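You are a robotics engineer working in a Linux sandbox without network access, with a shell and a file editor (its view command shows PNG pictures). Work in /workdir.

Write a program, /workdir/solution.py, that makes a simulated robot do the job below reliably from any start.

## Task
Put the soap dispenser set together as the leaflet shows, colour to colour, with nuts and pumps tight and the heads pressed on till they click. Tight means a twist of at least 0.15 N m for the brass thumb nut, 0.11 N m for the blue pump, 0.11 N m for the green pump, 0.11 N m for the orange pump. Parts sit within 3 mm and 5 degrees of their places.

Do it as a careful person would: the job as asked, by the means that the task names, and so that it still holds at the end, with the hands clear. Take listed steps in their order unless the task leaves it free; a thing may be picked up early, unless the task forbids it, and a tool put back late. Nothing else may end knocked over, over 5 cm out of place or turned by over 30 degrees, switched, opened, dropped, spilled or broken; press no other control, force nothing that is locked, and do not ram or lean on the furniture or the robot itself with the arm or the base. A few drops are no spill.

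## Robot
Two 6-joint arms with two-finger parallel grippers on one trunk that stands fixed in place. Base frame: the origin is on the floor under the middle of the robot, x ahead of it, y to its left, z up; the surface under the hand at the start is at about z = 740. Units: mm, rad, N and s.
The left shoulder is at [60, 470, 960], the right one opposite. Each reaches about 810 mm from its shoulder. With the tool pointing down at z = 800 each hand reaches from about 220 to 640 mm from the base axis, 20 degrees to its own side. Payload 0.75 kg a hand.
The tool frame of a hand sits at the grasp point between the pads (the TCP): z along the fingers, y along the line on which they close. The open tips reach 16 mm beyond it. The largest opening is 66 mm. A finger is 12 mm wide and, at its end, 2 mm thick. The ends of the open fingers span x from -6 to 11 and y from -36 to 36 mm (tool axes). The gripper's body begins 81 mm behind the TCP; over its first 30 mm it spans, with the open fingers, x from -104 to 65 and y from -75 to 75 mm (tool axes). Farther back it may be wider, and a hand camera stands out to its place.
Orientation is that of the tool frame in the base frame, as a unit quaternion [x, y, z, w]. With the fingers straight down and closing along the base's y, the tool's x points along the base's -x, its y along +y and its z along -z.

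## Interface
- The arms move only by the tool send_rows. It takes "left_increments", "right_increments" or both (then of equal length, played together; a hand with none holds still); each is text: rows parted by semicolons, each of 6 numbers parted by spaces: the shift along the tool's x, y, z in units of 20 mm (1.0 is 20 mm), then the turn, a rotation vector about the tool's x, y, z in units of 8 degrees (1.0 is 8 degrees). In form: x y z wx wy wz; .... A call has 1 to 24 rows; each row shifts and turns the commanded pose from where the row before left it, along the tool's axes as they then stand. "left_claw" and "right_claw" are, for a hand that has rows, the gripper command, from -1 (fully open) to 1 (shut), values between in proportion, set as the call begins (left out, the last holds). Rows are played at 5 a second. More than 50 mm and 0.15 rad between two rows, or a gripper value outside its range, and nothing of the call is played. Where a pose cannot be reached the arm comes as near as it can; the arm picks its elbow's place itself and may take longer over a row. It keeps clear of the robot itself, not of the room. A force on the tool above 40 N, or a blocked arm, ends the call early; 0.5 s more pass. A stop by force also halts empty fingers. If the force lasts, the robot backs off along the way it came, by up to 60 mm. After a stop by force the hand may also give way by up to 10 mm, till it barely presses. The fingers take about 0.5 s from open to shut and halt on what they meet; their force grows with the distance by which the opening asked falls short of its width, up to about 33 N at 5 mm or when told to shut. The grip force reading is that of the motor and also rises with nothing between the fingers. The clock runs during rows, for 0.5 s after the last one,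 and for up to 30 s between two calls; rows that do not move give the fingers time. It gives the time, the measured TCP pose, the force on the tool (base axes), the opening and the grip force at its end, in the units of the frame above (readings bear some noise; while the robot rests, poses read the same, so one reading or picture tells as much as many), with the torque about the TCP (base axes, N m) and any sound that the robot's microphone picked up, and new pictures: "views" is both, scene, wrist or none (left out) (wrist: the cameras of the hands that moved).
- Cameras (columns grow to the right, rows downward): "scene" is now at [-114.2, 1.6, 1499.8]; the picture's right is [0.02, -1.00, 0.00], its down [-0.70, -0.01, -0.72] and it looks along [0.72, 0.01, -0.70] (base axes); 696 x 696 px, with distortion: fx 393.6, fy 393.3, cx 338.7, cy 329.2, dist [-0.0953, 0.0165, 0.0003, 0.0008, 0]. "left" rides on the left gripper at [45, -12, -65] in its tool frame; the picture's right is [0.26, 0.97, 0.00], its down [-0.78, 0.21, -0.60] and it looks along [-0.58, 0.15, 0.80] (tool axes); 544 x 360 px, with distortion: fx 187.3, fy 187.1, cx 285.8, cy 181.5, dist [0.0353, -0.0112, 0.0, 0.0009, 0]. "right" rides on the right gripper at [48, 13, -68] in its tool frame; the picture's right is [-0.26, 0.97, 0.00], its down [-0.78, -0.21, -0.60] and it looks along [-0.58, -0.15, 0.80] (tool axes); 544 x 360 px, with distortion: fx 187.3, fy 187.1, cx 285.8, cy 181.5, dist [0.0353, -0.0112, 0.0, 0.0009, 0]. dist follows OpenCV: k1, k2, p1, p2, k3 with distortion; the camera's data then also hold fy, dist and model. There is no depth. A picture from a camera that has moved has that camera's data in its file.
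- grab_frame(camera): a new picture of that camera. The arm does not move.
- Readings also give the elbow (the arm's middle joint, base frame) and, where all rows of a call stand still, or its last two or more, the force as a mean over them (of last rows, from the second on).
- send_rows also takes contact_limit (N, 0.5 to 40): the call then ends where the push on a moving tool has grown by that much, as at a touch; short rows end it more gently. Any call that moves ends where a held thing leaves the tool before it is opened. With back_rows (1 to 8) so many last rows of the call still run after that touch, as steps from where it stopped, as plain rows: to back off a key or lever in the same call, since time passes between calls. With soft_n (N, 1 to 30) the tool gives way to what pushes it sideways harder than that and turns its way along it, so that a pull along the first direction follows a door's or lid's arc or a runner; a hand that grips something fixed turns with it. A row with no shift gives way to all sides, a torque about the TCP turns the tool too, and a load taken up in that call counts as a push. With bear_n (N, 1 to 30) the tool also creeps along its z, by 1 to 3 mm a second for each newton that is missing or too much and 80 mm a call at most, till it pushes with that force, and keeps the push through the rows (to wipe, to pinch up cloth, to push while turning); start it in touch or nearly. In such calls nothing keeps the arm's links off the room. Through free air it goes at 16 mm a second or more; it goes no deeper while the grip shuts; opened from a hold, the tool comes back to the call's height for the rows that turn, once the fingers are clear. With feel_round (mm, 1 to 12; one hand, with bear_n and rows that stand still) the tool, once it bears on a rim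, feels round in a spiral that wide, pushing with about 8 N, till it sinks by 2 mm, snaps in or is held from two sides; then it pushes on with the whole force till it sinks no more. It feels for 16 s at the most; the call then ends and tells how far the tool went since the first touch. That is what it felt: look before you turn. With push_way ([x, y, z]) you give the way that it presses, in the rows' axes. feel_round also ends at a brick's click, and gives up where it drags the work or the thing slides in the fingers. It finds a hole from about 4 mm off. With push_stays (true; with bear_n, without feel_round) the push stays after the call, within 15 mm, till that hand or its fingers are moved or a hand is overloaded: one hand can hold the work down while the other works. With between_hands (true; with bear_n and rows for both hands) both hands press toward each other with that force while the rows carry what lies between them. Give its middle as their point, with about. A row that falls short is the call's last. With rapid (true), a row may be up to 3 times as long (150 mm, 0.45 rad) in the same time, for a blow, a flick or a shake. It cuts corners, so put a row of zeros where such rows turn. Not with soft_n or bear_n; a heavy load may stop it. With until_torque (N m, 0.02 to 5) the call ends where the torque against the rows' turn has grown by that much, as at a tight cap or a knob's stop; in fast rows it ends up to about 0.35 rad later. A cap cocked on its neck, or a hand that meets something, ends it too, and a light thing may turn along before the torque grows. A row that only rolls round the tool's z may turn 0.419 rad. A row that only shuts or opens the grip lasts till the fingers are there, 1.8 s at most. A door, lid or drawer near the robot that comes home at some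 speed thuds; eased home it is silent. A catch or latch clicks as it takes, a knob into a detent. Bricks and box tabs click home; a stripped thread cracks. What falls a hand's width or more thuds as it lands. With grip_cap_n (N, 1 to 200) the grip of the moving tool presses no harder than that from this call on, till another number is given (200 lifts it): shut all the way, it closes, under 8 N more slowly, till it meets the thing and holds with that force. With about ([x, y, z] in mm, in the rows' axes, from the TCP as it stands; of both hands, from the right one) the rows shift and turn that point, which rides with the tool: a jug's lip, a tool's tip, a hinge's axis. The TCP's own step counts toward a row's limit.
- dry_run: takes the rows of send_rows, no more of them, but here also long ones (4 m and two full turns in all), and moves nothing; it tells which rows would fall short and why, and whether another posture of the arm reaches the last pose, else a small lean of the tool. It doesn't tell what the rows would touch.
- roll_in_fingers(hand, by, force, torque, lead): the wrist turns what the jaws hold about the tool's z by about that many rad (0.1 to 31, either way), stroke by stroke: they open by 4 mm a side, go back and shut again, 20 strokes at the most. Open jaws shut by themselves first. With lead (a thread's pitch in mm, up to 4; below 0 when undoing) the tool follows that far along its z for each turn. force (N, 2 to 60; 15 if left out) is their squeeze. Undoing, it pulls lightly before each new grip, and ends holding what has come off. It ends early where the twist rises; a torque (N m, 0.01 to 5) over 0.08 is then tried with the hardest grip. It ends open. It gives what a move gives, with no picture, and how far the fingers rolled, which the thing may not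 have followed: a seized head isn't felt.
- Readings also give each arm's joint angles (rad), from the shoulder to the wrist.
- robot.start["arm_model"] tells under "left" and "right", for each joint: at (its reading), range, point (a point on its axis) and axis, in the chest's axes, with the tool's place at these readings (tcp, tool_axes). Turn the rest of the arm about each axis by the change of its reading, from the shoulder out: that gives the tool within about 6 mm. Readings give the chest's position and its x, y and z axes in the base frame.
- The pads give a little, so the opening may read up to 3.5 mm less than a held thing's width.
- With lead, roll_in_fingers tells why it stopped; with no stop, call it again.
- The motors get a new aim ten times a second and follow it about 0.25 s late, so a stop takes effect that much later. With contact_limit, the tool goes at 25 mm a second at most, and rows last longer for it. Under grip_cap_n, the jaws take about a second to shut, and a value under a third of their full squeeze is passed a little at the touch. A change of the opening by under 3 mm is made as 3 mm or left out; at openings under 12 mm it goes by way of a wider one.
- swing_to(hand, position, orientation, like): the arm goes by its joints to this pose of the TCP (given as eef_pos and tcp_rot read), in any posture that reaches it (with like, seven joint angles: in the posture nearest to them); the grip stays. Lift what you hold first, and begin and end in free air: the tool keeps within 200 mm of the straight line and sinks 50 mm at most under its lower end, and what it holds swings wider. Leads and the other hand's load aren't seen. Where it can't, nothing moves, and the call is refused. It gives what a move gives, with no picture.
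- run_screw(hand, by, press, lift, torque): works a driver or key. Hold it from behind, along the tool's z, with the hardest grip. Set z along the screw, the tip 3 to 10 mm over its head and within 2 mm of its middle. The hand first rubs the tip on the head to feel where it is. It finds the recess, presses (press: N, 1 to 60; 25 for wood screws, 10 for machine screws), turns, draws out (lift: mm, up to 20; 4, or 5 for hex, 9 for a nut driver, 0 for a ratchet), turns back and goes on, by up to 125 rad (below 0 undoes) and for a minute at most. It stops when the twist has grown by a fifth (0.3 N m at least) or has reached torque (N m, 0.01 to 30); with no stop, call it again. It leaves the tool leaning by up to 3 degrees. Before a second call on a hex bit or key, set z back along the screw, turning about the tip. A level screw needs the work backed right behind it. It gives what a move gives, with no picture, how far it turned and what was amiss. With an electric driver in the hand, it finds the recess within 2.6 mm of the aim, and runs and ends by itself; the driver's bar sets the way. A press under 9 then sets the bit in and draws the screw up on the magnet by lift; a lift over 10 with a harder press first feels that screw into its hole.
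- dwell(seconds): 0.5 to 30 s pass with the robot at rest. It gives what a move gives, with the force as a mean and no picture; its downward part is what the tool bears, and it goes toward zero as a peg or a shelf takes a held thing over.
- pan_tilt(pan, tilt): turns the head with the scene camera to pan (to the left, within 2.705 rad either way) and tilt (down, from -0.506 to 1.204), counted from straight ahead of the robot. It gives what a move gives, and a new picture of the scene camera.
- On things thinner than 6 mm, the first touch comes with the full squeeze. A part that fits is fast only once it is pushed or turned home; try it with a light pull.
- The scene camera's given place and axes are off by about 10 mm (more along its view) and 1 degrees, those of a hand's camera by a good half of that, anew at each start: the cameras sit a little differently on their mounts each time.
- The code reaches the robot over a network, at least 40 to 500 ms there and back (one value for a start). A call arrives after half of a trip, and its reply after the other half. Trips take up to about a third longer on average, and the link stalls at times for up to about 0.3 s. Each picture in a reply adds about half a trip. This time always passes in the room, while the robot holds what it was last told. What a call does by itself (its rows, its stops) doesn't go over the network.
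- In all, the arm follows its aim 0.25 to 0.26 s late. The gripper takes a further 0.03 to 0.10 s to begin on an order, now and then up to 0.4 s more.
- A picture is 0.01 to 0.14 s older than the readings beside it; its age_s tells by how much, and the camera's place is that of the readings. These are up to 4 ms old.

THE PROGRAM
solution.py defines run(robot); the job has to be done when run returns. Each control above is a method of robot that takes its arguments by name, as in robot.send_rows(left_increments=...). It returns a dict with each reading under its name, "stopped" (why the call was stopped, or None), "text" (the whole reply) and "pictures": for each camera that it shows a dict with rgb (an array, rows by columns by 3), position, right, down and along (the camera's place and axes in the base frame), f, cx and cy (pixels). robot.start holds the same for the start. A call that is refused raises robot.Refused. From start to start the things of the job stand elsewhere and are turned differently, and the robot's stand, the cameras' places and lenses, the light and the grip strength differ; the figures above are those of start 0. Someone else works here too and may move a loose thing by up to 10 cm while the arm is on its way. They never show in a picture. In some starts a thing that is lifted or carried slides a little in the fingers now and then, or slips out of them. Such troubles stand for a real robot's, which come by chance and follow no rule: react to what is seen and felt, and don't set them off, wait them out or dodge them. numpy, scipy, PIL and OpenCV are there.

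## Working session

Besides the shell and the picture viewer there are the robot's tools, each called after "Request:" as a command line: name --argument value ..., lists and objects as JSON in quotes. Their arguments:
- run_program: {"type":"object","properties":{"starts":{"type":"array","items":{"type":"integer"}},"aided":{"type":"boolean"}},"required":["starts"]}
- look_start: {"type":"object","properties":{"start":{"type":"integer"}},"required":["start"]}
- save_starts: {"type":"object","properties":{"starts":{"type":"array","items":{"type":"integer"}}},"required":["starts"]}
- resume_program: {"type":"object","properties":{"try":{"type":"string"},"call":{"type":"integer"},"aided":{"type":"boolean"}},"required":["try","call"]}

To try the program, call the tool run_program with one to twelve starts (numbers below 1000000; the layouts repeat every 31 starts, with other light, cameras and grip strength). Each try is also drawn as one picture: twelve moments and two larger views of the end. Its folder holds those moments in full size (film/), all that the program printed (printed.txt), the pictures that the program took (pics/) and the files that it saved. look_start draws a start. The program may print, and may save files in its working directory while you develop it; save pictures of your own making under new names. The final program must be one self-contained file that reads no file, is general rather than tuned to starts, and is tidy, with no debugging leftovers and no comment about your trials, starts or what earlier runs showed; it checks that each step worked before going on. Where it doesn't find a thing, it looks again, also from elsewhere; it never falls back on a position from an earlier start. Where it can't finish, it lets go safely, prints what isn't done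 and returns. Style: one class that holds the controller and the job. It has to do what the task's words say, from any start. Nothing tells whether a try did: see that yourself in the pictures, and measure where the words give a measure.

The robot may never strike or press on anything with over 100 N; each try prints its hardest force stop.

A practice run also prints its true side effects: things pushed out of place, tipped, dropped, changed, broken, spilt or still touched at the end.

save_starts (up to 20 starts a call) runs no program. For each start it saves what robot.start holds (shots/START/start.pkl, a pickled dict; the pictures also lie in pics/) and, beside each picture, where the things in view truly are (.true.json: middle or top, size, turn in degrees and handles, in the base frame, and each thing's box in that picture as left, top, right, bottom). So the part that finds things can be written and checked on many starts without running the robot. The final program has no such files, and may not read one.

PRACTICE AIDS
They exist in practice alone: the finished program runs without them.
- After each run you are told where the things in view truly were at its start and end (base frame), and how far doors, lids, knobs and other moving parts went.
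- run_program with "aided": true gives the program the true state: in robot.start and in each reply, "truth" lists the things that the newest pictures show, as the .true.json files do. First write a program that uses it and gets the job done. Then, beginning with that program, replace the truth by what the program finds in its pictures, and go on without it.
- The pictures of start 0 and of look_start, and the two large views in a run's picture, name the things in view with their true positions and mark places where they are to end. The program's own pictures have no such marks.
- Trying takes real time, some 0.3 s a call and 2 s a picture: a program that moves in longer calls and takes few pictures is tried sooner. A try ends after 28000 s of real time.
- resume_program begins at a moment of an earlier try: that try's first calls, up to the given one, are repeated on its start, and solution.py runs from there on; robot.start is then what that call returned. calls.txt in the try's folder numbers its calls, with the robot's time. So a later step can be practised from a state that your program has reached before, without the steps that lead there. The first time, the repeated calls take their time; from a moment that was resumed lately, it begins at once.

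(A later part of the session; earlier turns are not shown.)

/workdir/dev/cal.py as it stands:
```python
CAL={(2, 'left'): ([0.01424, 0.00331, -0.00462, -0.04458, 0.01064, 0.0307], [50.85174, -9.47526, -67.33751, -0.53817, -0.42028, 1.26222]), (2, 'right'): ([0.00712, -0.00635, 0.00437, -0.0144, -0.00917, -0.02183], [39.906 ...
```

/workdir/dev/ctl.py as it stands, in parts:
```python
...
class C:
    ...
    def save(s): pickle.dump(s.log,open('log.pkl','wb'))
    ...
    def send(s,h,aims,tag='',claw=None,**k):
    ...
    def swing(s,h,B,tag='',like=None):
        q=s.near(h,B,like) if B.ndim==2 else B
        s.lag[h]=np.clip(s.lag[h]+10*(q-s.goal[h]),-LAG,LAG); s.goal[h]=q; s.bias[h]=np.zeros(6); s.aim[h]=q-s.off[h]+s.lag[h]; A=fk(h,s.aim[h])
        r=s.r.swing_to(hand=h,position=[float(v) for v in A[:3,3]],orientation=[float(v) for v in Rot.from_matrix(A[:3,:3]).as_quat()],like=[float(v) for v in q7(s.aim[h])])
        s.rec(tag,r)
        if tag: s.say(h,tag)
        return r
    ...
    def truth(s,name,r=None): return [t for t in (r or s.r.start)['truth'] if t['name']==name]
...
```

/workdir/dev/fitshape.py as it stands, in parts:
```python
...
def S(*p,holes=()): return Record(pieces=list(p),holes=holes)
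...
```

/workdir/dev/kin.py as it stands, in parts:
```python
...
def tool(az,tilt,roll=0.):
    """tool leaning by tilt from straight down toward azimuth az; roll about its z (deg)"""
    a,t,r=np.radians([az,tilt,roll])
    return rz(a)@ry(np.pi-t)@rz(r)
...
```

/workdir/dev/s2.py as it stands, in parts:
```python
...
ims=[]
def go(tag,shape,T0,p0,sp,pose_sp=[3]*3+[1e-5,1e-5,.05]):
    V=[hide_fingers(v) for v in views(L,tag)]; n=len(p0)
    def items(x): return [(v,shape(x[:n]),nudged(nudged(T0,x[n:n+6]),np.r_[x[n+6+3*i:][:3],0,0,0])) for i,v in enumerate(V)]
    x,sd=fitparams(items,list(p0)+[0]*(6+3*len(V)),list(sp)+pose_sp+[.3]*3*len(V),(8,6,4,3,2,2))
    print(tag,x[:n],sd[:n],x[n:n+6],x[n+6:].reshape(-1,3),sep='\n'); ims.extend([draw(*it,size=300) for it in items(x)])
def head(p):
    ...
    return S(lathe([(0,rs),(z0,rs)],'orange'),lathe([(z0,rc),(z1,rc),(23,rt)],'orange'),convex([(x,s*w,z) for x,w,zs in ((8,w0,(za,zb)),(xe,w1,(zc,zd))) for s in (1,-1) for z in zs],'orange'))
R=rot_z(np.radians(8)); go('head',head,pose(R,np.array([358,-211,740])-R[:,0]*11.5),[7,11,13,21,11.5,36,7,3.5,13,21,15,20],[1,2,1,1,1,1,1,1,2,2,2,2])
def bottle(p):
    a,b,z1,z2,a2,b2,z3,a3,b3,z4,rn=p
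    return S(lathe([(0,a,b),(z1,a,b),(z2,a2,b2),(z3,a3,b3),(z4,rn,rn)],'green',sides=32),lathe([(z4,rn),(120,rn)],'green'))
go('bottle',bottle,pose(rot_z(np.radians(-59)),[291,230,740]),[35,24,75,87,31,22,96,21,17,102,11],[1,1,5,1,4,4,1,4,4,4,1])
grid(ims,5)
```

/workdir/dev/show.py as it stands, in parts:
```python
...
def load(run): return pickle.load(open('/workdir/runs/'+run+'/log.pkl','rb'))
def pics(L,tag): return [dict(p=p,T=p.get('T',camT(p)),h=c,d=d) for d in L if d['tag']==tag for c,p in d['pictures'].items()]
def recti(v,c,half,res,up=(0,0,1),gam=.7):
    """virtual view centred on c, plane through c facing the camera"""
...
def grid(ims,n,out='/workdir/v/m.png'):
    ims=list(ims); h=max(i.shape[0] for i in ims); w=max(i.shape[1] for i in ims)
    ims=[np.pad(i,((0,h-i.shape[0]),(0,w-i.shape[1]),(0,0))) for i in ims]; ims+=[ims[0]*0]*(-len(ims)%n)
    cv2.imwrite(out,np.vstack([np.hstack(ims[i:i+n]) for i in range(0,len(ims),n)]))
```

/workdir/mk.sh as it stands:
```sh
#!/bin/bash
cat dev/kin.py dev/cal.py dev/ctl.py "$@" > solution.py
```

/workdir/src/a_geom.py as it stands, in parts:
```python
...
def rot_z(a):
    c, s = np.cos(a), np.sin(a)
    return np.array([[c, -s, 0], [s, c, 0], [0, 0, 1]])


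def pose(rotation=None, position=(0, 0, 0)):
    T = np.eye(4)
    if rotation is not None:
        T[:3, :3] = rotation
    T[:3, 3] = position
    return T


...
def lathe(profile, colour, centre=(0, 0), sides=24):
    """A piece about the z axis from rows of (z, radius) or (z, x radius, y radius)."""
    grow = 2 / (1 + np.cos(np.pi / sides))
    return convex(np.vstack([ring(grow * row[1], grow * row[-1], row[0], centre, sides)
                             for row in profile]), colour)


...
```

View /workdir/v/m.png

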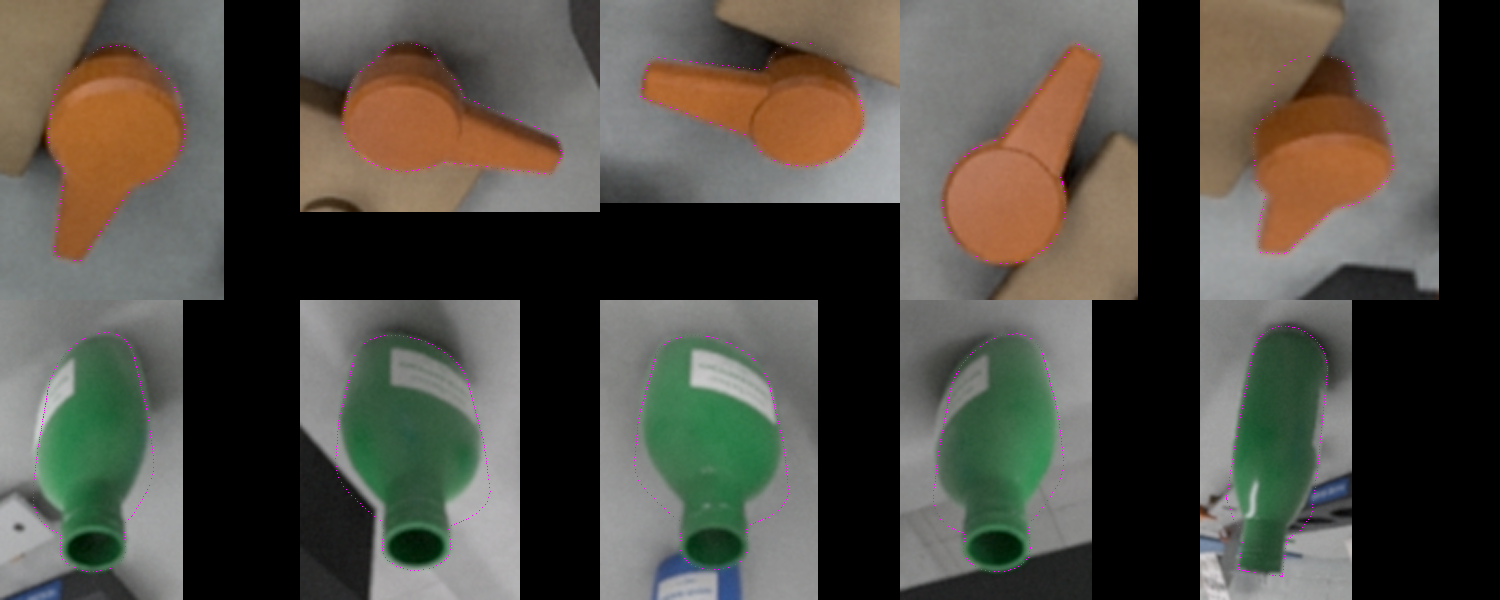

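```bash
cd /workdir/dev && python3 - <<'E'
s=open('s2.py').read()
a=s.index("R=rot_z(np.radians(8)); go"); 
s=s[:a]+'''
def bottle(p):
    a,b,a1,b1,a2,b2,a3,b3,z4,rn=p
    return S(lathe([(0,a,b),(60,a,b),(72,a1,b1),(82,a2,b2),(92,a3,b3),(z4,rn,rn)],'green',sides=32),lathe([(z4,rn),(120,rn)],'green'))
go('bottle',bottle,pose(rot_z(np.radians(-59)),[291,230,740]),[34.5,23.5,32,22,26,19,18,15,100,11],[1,1,3,3,3,3,3,3,4,1])
from show import recti,pics
for v in pics(L,'bottle'): ims.append(cv2.resize(recti(v,[291,230,800],(50,70),.25),None,fx=.75,fy=.75))
grid(ims,5)
'''
open('s2.py','w').write(s)
E
python3 s2.py
```

```text
med 0.2
bottle
[33.63 22.61 27.86 21.69 22.66 17.95 18.   15.   98.19 10.86]
[0.19 0.2  0.23 0.24 0.84 0.36 3.   3.   0.66 0.07]
[ 1.29 -0.94 -0.17  0.   -0.    0.02]
[[ 0.26 -0.11  0.27]
 [ 0.03  0.1  -0.24]
 [ 0.84 -0.13  0.13]
 [ 0.13  0.61  0.15]
 [-1.25 -0.47 -0.31]]
```

View /workdir/v/m.png

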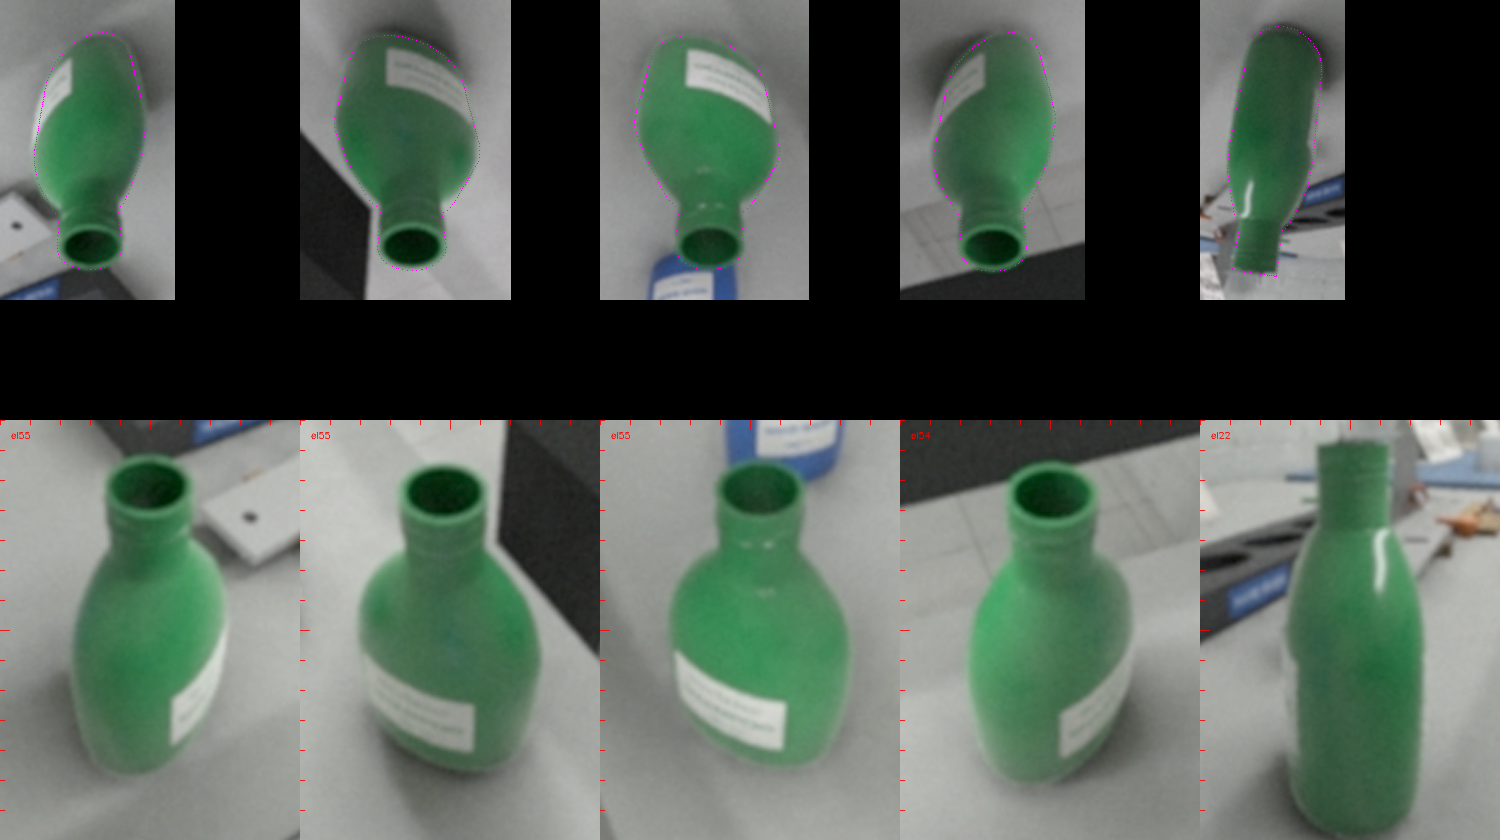

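```bash
cd /workdir/dev && cat > s1.py <<'E'
from show import *
L=load('009_start3')
ims=[recti(v,[490+4.5,-335,794],(135,95),.55) for v in pics(L,'holder')]
grid(ims,3)
E
python3 s1.py
```

```text
(no output)
```

View /workdir/v/m.png

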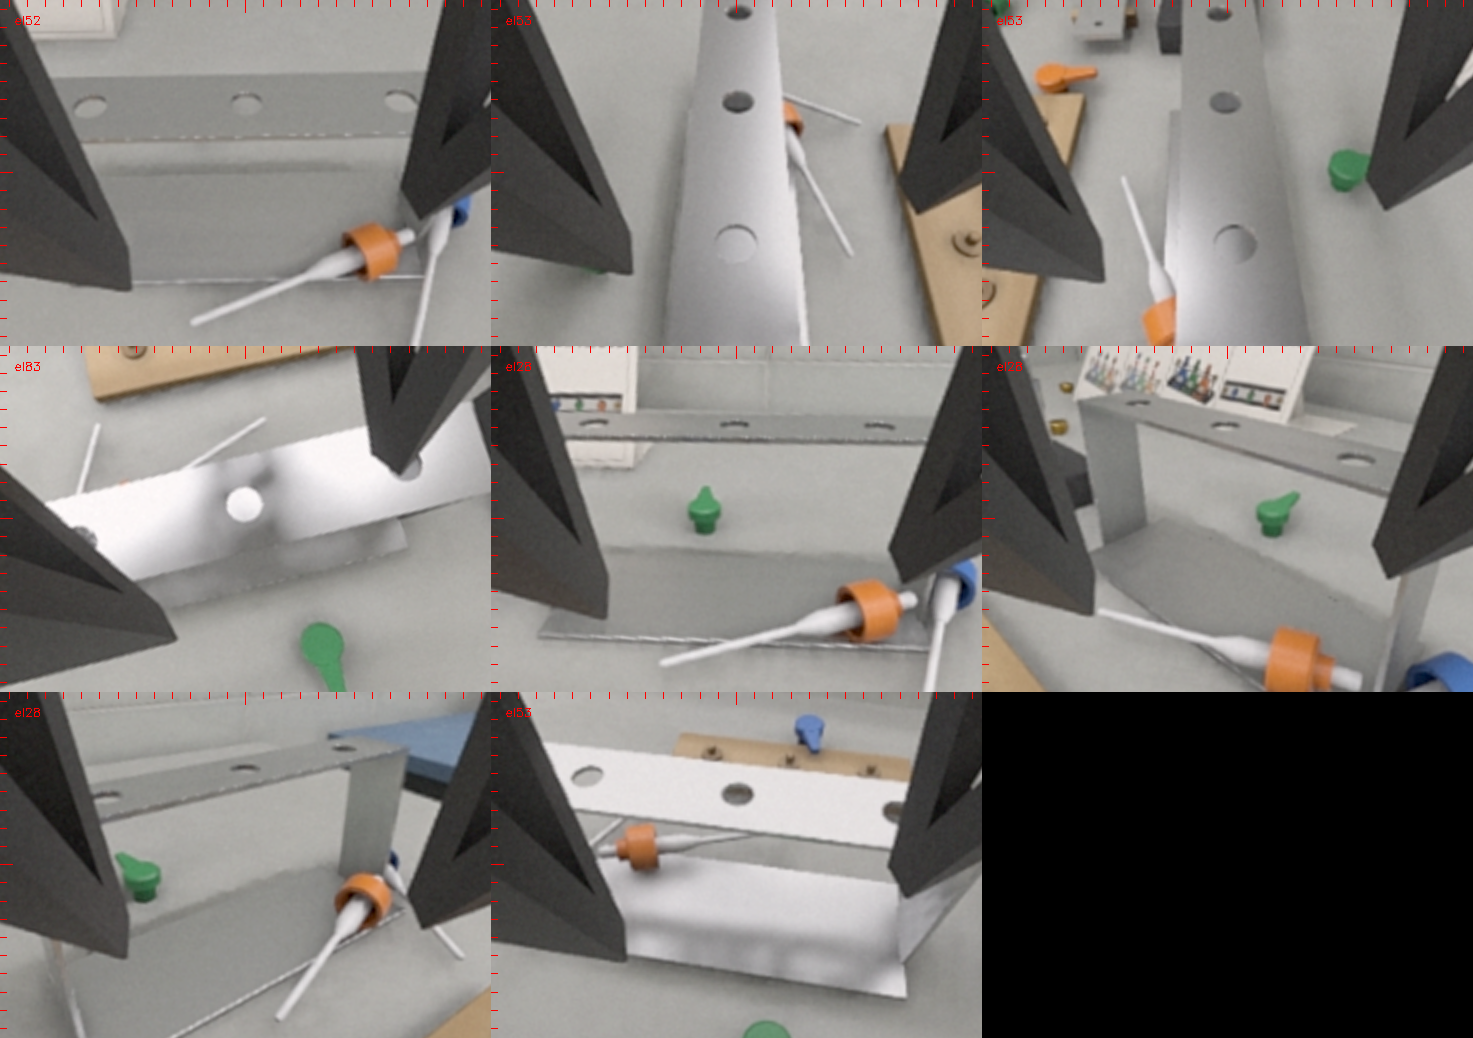

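```bash
cd /workdir/dev && python3 - <<'E'
s=open('s2.py').read()
a=s.index("def bottle(p)"); 
s=s[:a].replace('size=300','size=480')+'''
def holder(p):
    L1,w,t,wt,tt,L2,L3,ww,d,r=p
    return S(box((-L1,L1),(-w,w),(0,t),'metal'),box((-L2,L2),(-wt,wt),(108-tt,108),'metal'),box((L3,L2),(-ww,ww),(t,108-tt),'metal'),box((-L2,-L3),(-ww,ww),(t,108-tt),'metal'),holes=[(k*70,0,108,7.5) for k in (-1,0,1)][:0])
go('holder',holder,pose(rot_z(np.radians(-86)),[490+4.5,-335,740]),[105,40,3,20,3,105,102,20,70,7],[1,1,1,2,1,2,2,2,2,1])
grid(ims,3)
'''
open('s3.py','w').write(s)
E
python3 s3.py
```

```text
med 0.21
holder
[104.14  38.23  10.85  19.89   3.1  104.62 100.93  18.92  70.     7.  ]
[0.17 0.1  0.23 0.08 0.12 0.21 0.3  0.21 2.   1.  ]
[-0.38 -0.5  -0.71  0.   -0.    0.  ]
[[-0.55 -0.16 -0.34]
 [ 0.07 -0.21  0.05]
 [-0.55 -0.2  -0.01]
 [-0.16  0.1   0.09]
 [ 0.3   0.2  -0.2 ]
 [-0.56  0.49 -0.48]
 [ 1.16  0.08  0.64]
 [ 0.3  -0.3   0.24]]
```

View /workdir/v/m.png

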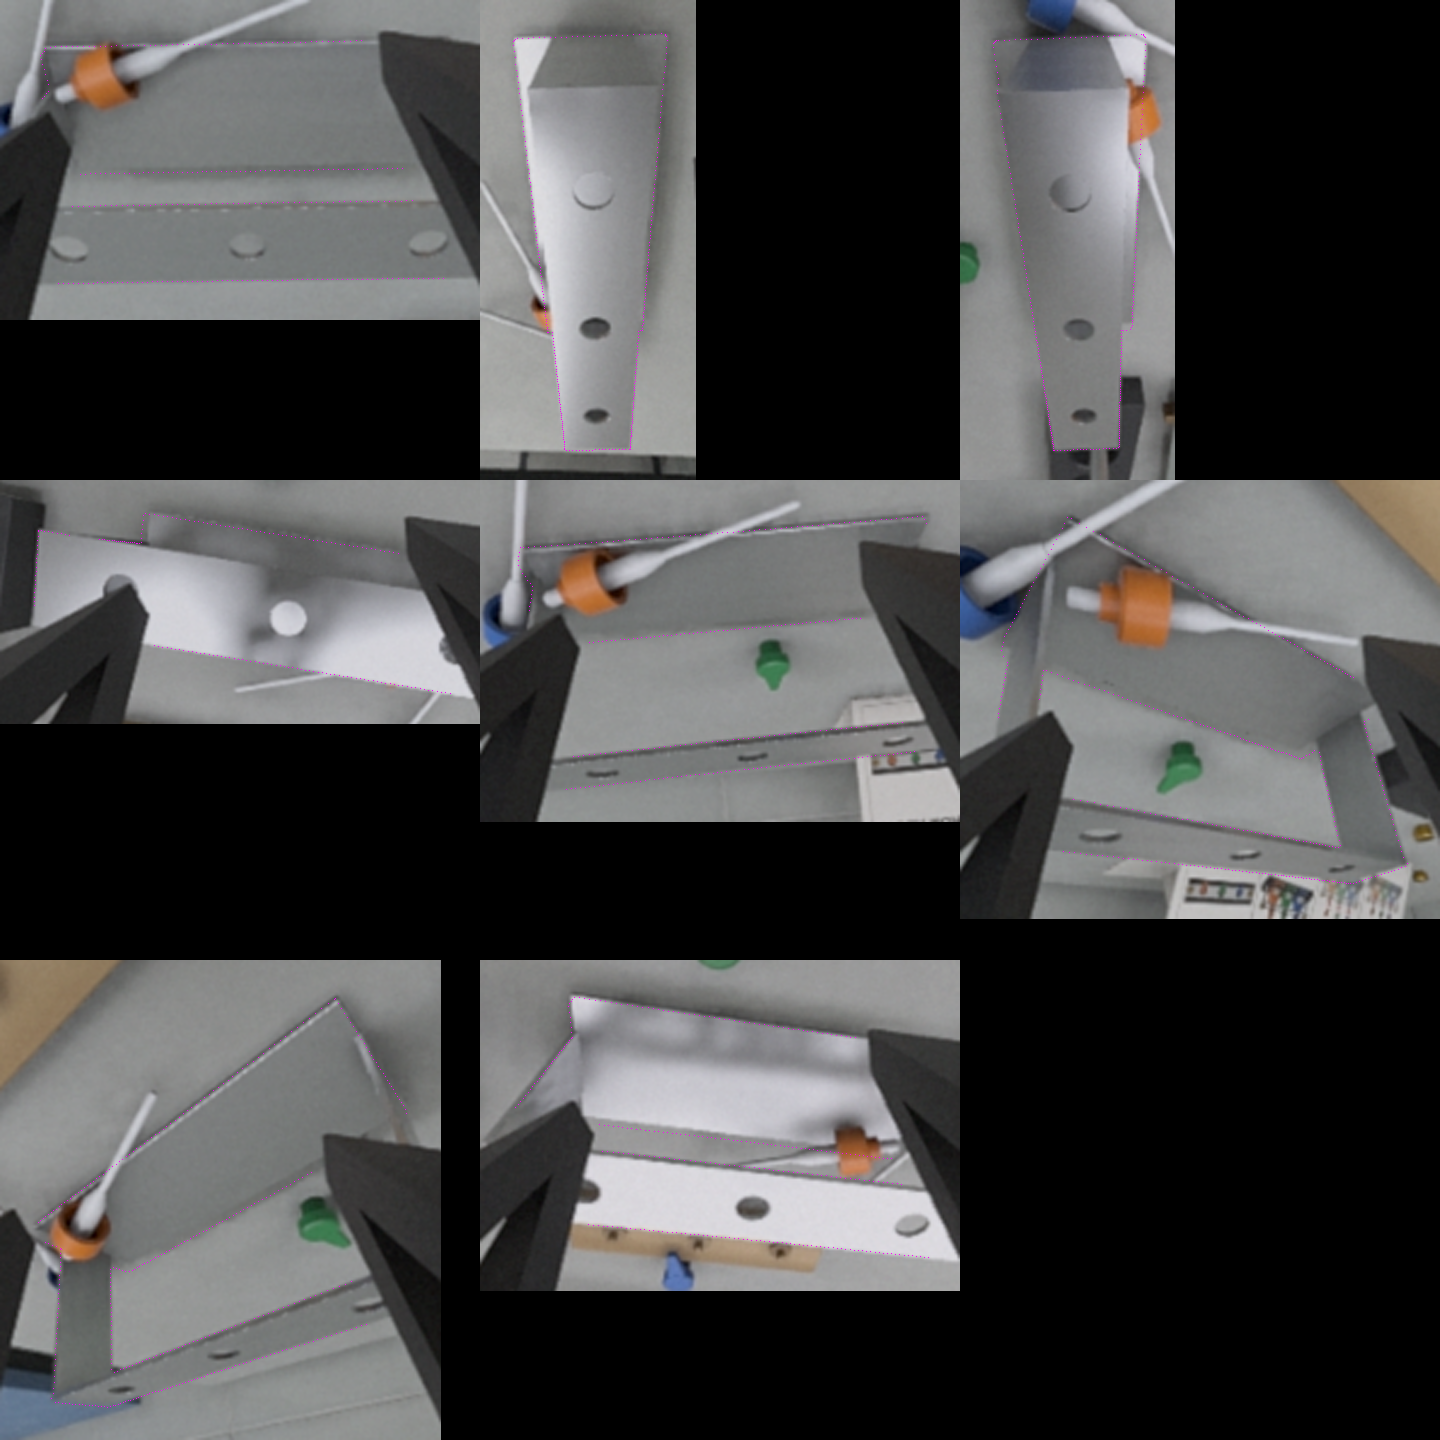

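```bash
cd /workdir/dev && cat > s1.py <<'E'
from show import *
L=load('009_start3')
ims=[recti(v,[468+1,143-1,850],(30,34),.17) for v in pics(L,'post')]+[recti(v,[468+1,85-1,770],(60,68),.34) for v in pics(L,'well')]
grid(ims,4)
E
python3 s1.py
```

```text
(no output)
```

View /workdir/v/m.png

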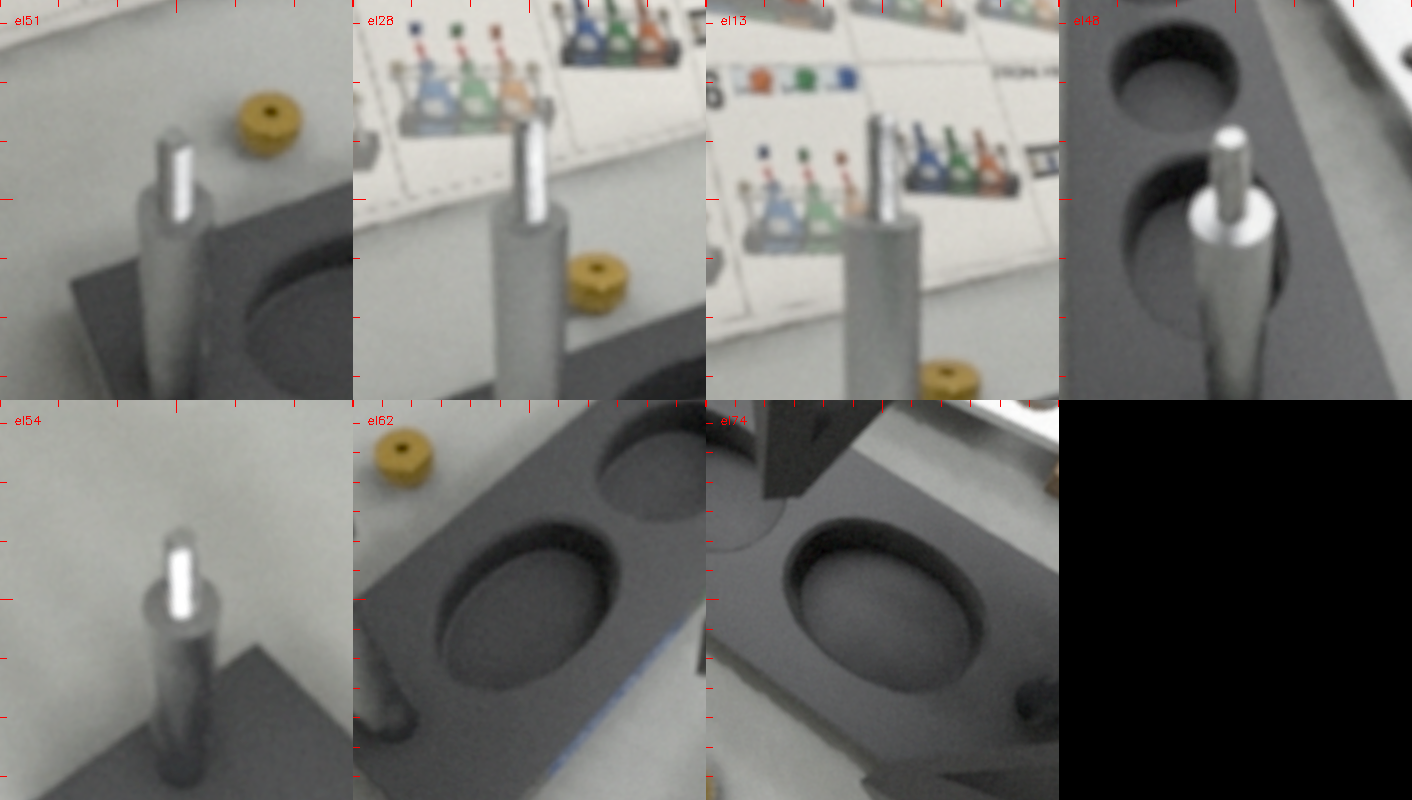

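```bash
cd /workdir/dev
python3 - <<'E'
import pickle,json,glob
import numpy as np
L=pickle.load(open('/workdir/runs/009_start3/log.pkl','rb'))
d=L[5]; print({k:v for k,v in d.items() if k not in('truth','pictures','Q','mount','goal')})
for s in range(31):
    T={}
    for f in glob.glob(f'/workdir/shots/{s}/pics/*.true.json'):
        d=json.load(open(f))
        for t in (d if isinstance(d,list) else d['things']): T[t['name'],tuple(t['centre'])]=t
    T=list(T.values())
    g=lambda n:[t for t in T if t['name']==n]
    st=g('dispenser stand')[0]['centre']; b=g('neck bar')[0]
    print(s,'st',st[:2],'bar',b['centre'][:2],b['yaw'],'n',len(T),'heads',[(t['name'][0],int(t['centre'][0]),int(t['centre'][1]),int(t['centre'][2]),t['tilt']) for t in T if 'head' in t['name'] and (t['tilt']>3 or t['centre'][2]>752)],[ (t['name'],t['tilt']) for t in T if ('nut' in t['name'] or 'bottle' in t['name']) and t['tilt']>2])
E
```

```text
{'stopped': None, 'text': 'time: 10.7\nleft_eef_pos: [328.8, 401.6, 1047.3]\nleft_tcp_rot: [0.101, 0.995, 0.015, -0.02]\nleft_wrist_force: [4.4, -1.6, 1.1]\nleft_ft_torque: [0.01, 0.1, 0.02]\nleft_finger_gap: 66.0\nleft_finger_force: 0.1\nleft_joint angles: [0.265, -0.239, 0.0, 1.873, -0.023, 1.552, 0.065]\nleft_elbow: [46.9, 474.1, 1266.1]\nright_eef_pos: [326.2, -332.3, 924.7]\nright_tcp_rot: [0.001, 1.0, -0.019, -0.018]\nright_wrist_force: [7.7, 5.1, -0.2]\nright_ft_torque: [-0.07, 0.27, -0.05]\nright_finger_gap: 66.0\nright_finger_force: 0.0\nright_joint angles: [0.489, -0.052, 0.0, 2.103, -0.017, 1.141, 0.497]\nright_elbow: [99.1, -449.9, 1262.9]\nchest position: [0.1, -0.0, 960.2]\nchest axes: [[1.0, 0.0, 0.0], [0.0, 1.0, 0.0], [0.0, 0.0, 1.0]]\nhead pan, tilt: [0.031, 1.052]', 'time': 10.7, 'left_eef_pos': [328.8, 401.6, 1047.3], 'left_tcp_rot':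 [0.101, 0.995, 0.015, -0.02], 'left_wrist_force': [4.4, -1.6, 1.1], 'left_ft_torque': [0.01, 0.1, 0.02], 'left_finger_gap': 66.0, 'left_finger_force': 0.1, 'left_joint angles': [0.265, -0.239, 0.0, 1.873, -0.023, 1.552, 0.065], 'left_elbow': [46.9, 474.1, 1266.1], 'right_eef_pos': [326.2, -332.3, 924.7], 'right_tcp_rot': [0.001, 1.0, -0.019, -0.018], 'right_wrist_force': [7.7, 5.1, -0.2], 'right_ft_torque': [-0.07, 0.27, -0.05], 'right_finger_gap': 66.0, 'right_finger_force': 0.0, 'right_joint angles': [0.489, -0.052, 0.0, 2.103, -0.017, 1.141, 0.497], 'right_elbow': [99.1, -449.9, 1262.9], 'chest position': [0.1, -0.0, 960.2], 'chest axes': [[1.0, 0.0, 0.0], [0.0, 1.0, 0.0], [0.0, 0.0, 1.0]], 'head pan, tilt': [0.031, 1.052], 'tag': '', 'gap': {'left': 66.0, 'right': 66.0}}
0 st [568.0, 50.0] bar [389.0, 44.0] -93.0 n 15 heads [] []
1 st [468.0, 100.0] bar [312.0, 213.0] -93.0 n 16 heads [] []
2 st [468.0, 50.0] bar [313.0, 50.0] -90.0 n 16 heads [] []
3 st [468.0, 0.0] bar [359.0, -2.0] -85.0 n 16 heads [] []
4 st [518.0, 150.0] bar [344.0, 144.0] -99.0 n 16 heads [] []
5 st [468.0, 50.0] bar [302.0, 144.0] -76.0 n 16 heads [] []
6 st [468.0, 0.0] bar [334.0, 69.0] -86.0 n 16 heads [] []
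7 st [468.0, 50.0] bar [306.0, 121.0] -87.0 n 16 heads [('g', 300, -293, 763, 0)] []
8 st [518.0, -50.0] bar [320.0, -66.0] -88.0 n 15 heads [] []
9 st [418.0, 50.0] bar [315.0, 107.0] -90.0 n 16 heads [] []
10 st [418.0, -50.0] bar [257.0, -29.0] -87.0 n 16 heads [] []
11 st [518.0, -50.0] bar [353.0, 41.0] -74.0 n 15 heads [] []
12 st [468.0, 100.0] bar [281.0, 126.0] -95.0 n 16 heads [('g', 299, -310, 751, 180)] []
13 st [518.0, 100.0] bar [354.0, 69.0] -97.0 n 16 heads [('g', 367, -191, 763, 0)] []
14 st [468.0, 50.0] bar [358.0, 77.0] -87.0 n 15 heads [('o', 343, -380, 763, 0)] []
15 st [468.0, 50.0] bar [371.0, 129.0] -87.0 n 16 heads [('o', 427, -236, 763, 0)] []
16 st [468.0, -100.0] bar [272.0, -81.0] -93.0 n 16 heads [] []
17 st [468.0, 0.0] bar [292.0, -13.0] -93.0 n 16 heads [] []
18 st [468.0, 100.0] bar [298.0, 85.0] -92.0 n 16 heads [] []
19 st [468.0, 150.0] bar [307.0, 119.0] -91.0 n 16 heads [] []
20 st [518.0, -50.0] bar [382.0, 14.0] -96.0 n 16 heads [] []
21 st [518.0, 150.0] bar [359.0, 157.0] -109.0 n 16 heads [('g', 483, -170, 750, 90)] []
22 st [468.0, 100.0] bar [341.0, 84.0] -81.0 n 16 heads [('b', 357, -216, 763, 0)] []
23 st [468.0, 0.0] bar [318.0, -23.0] -115.0 n 16 heads [('g', 418, -401, 751, 180)] []
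24 st [468.0, 150.0] bar [286.0, 146.0] -100.0 n 16 heads [('g', 333, -182, 763, 0)] []
25 st [518.0, 50.0] bar [409.0, -35.0] -92.0 n 16 heads [] []
26 st [468.0, 0.0] bar [329.0, 8.0] -88.0 n 15 heads [] []
27 st [518.0, 50.0] bar [363.0, 50.0] -90.0 n 16 heads [('g', 386, -235, 763, 0)] []
28 st [468.0, 0.0] bar [363.0, 26.0] -97.0 n 16 heads [] []
29 st [468.0, 0.0] bar [286.0, 48.0] -83.0 n 16 heads [] []
30 st [468.0, -50.0] bar [290.0, -33.0] -99.0 n 16 heads [] []
```

```bash
cd /workdir && cat > dev/e7.py <<'E'
def run(robot):
    x=C(robot,3); L,R='left','right'
    try:
        global LAG
        LAG=LAG*1e-6
        x.swing(L,pose(tool(-35,25),[470,110,960]))
        q0=x.aim[L].copy()
        def go(d,tag,n=1):
            x.send(L,[q0+d]*n,tag); x.log[-1]['cmd']=q0+d
        for i in range(5): go(0,'still')
        for v in list(range(1,31))+list(range(29,-20,-1)): go(v*.001,'stair')
        for i in range(4): go(-.019,'still2',3)
        for v in (0.03,0.035,0.04,0.05,0.07,0.1,0.105,0.11,.05,.045,.04,.03,.01,-.02,-.025): go(v*np.array([1,-1,1,1,-1,1]),'steps')
        for v in (0.03,0.04,0.07,.05,.045,.01,-.02):
            a=x.aim[L]; b=q0+v*np.array([1,-1,1,1,-1,1])
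            x.send(L,[a+(b-a)*s for s in (.3,.55,.75,.87,.95,.985,1,1)],'eased'); x.log[-1]['cmd']=b
    finally: x.save()
E
./mk.sh dev/e7.py
```

```text
(no output)
```

Request:
run_program --starts '[3]' --aided true

```text
start 3: the program ran to its end; ended at 102 s after 111 calls; force stops 0; side effects: none; picture: runs/010_start3/film.png
truly, at the start (base frame, mm): neck bar middle [359.0, -2.0, 759.0], turned -85.0 degrees; blue dispenser bottle middle [385.0, 362.0, 800.0], turned 165.0 degrees; green dispenser bottle middle [291.0, 230.0, 800.0], turned -59.0 degrees; orange dispenser bottle middle [440.0, 453.0, 800.0], turned 100.0 degrees; brass thumb nut middle [561.0, 63.0, 748.0], turned -33.0 degrees; brass thumb nut middle [682.0, 298.0, 748.0], turned -1.0 degrees; blue pump middle [467.0, -445.0, 754.0], turned 159.0 degrees; blue pump head middle [312.0, -312.0, 751.0], turned 105.0 degrees; green pump middle [244.0, -137.0, 754.0], turned -105.0 degrees; green pump head middle [581.0, -299.0, 751.0], turned 99.0 degrees; orange pump middle [448.0, -371.0, 758.0], turned 114.0 degrees; orange pump head middle [358.0, -211.0, 751.0], turned 98.0 degrees; bar rest middle [359.0, -2.0, 748.0], turned -85.0 degrees; dispenser stand middle [468.0, 0.0, 803.0], turned -90.0 degrees; peg board middle [347.0, -324.0, 752.0], turned -88.0 degrees; pump holder middle [490.0, -335.0, 794.0], turned -86.0 degrees
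truly, at the end (base frame, mm): neck bar middle [359.0, -2.0, 759.0], turned -85.0 degrees; blue dispenser bottle middle [385.0, 362.0, 800.0], turned 165.0 degrees; green dispenser bottle middle [291.0, 230.0, 800.0], turned -59.0 degrees; orange dispenser bottle middle [440.0, 453.0, 800.0], turned 100.0 degrees; brass thumb nut middle [561.0, 63.0, 748.0], turned -33.0 degrees; brass thumb nut middle [682.0, 298.0, 748.0], turned -1.0 degrees; blue pump middle [467.0, -445.0, 754.0], turned 159.0 degrees; blue pump head middle [312.0, -312.0, 751.0], turned 105.0 degrees; green pump middle [244.0, -137.0, 754.0], turned -105.0 degrees; green pump head middle [581.0, -299.0, 751.0], turned 99.0 degrees; orange pump middle [448.0, -371.0, 758.0], turned 114.0 degrees; orange pump head middle [358.0, -211.0, 751.0], turned 98.0 degrees; dispenser stand middle [468.0, 0.0, 803.0], turned -90.0 degrees; bar rest middle [359.0, -2.0, 748.0], turned -85.0 degrees; leaflet middle [762.0, 11.0, 873.0], turned -86.0 degrees; peg board middle [347.0, -324.0, 752.0], turned -88.0 degrees
```

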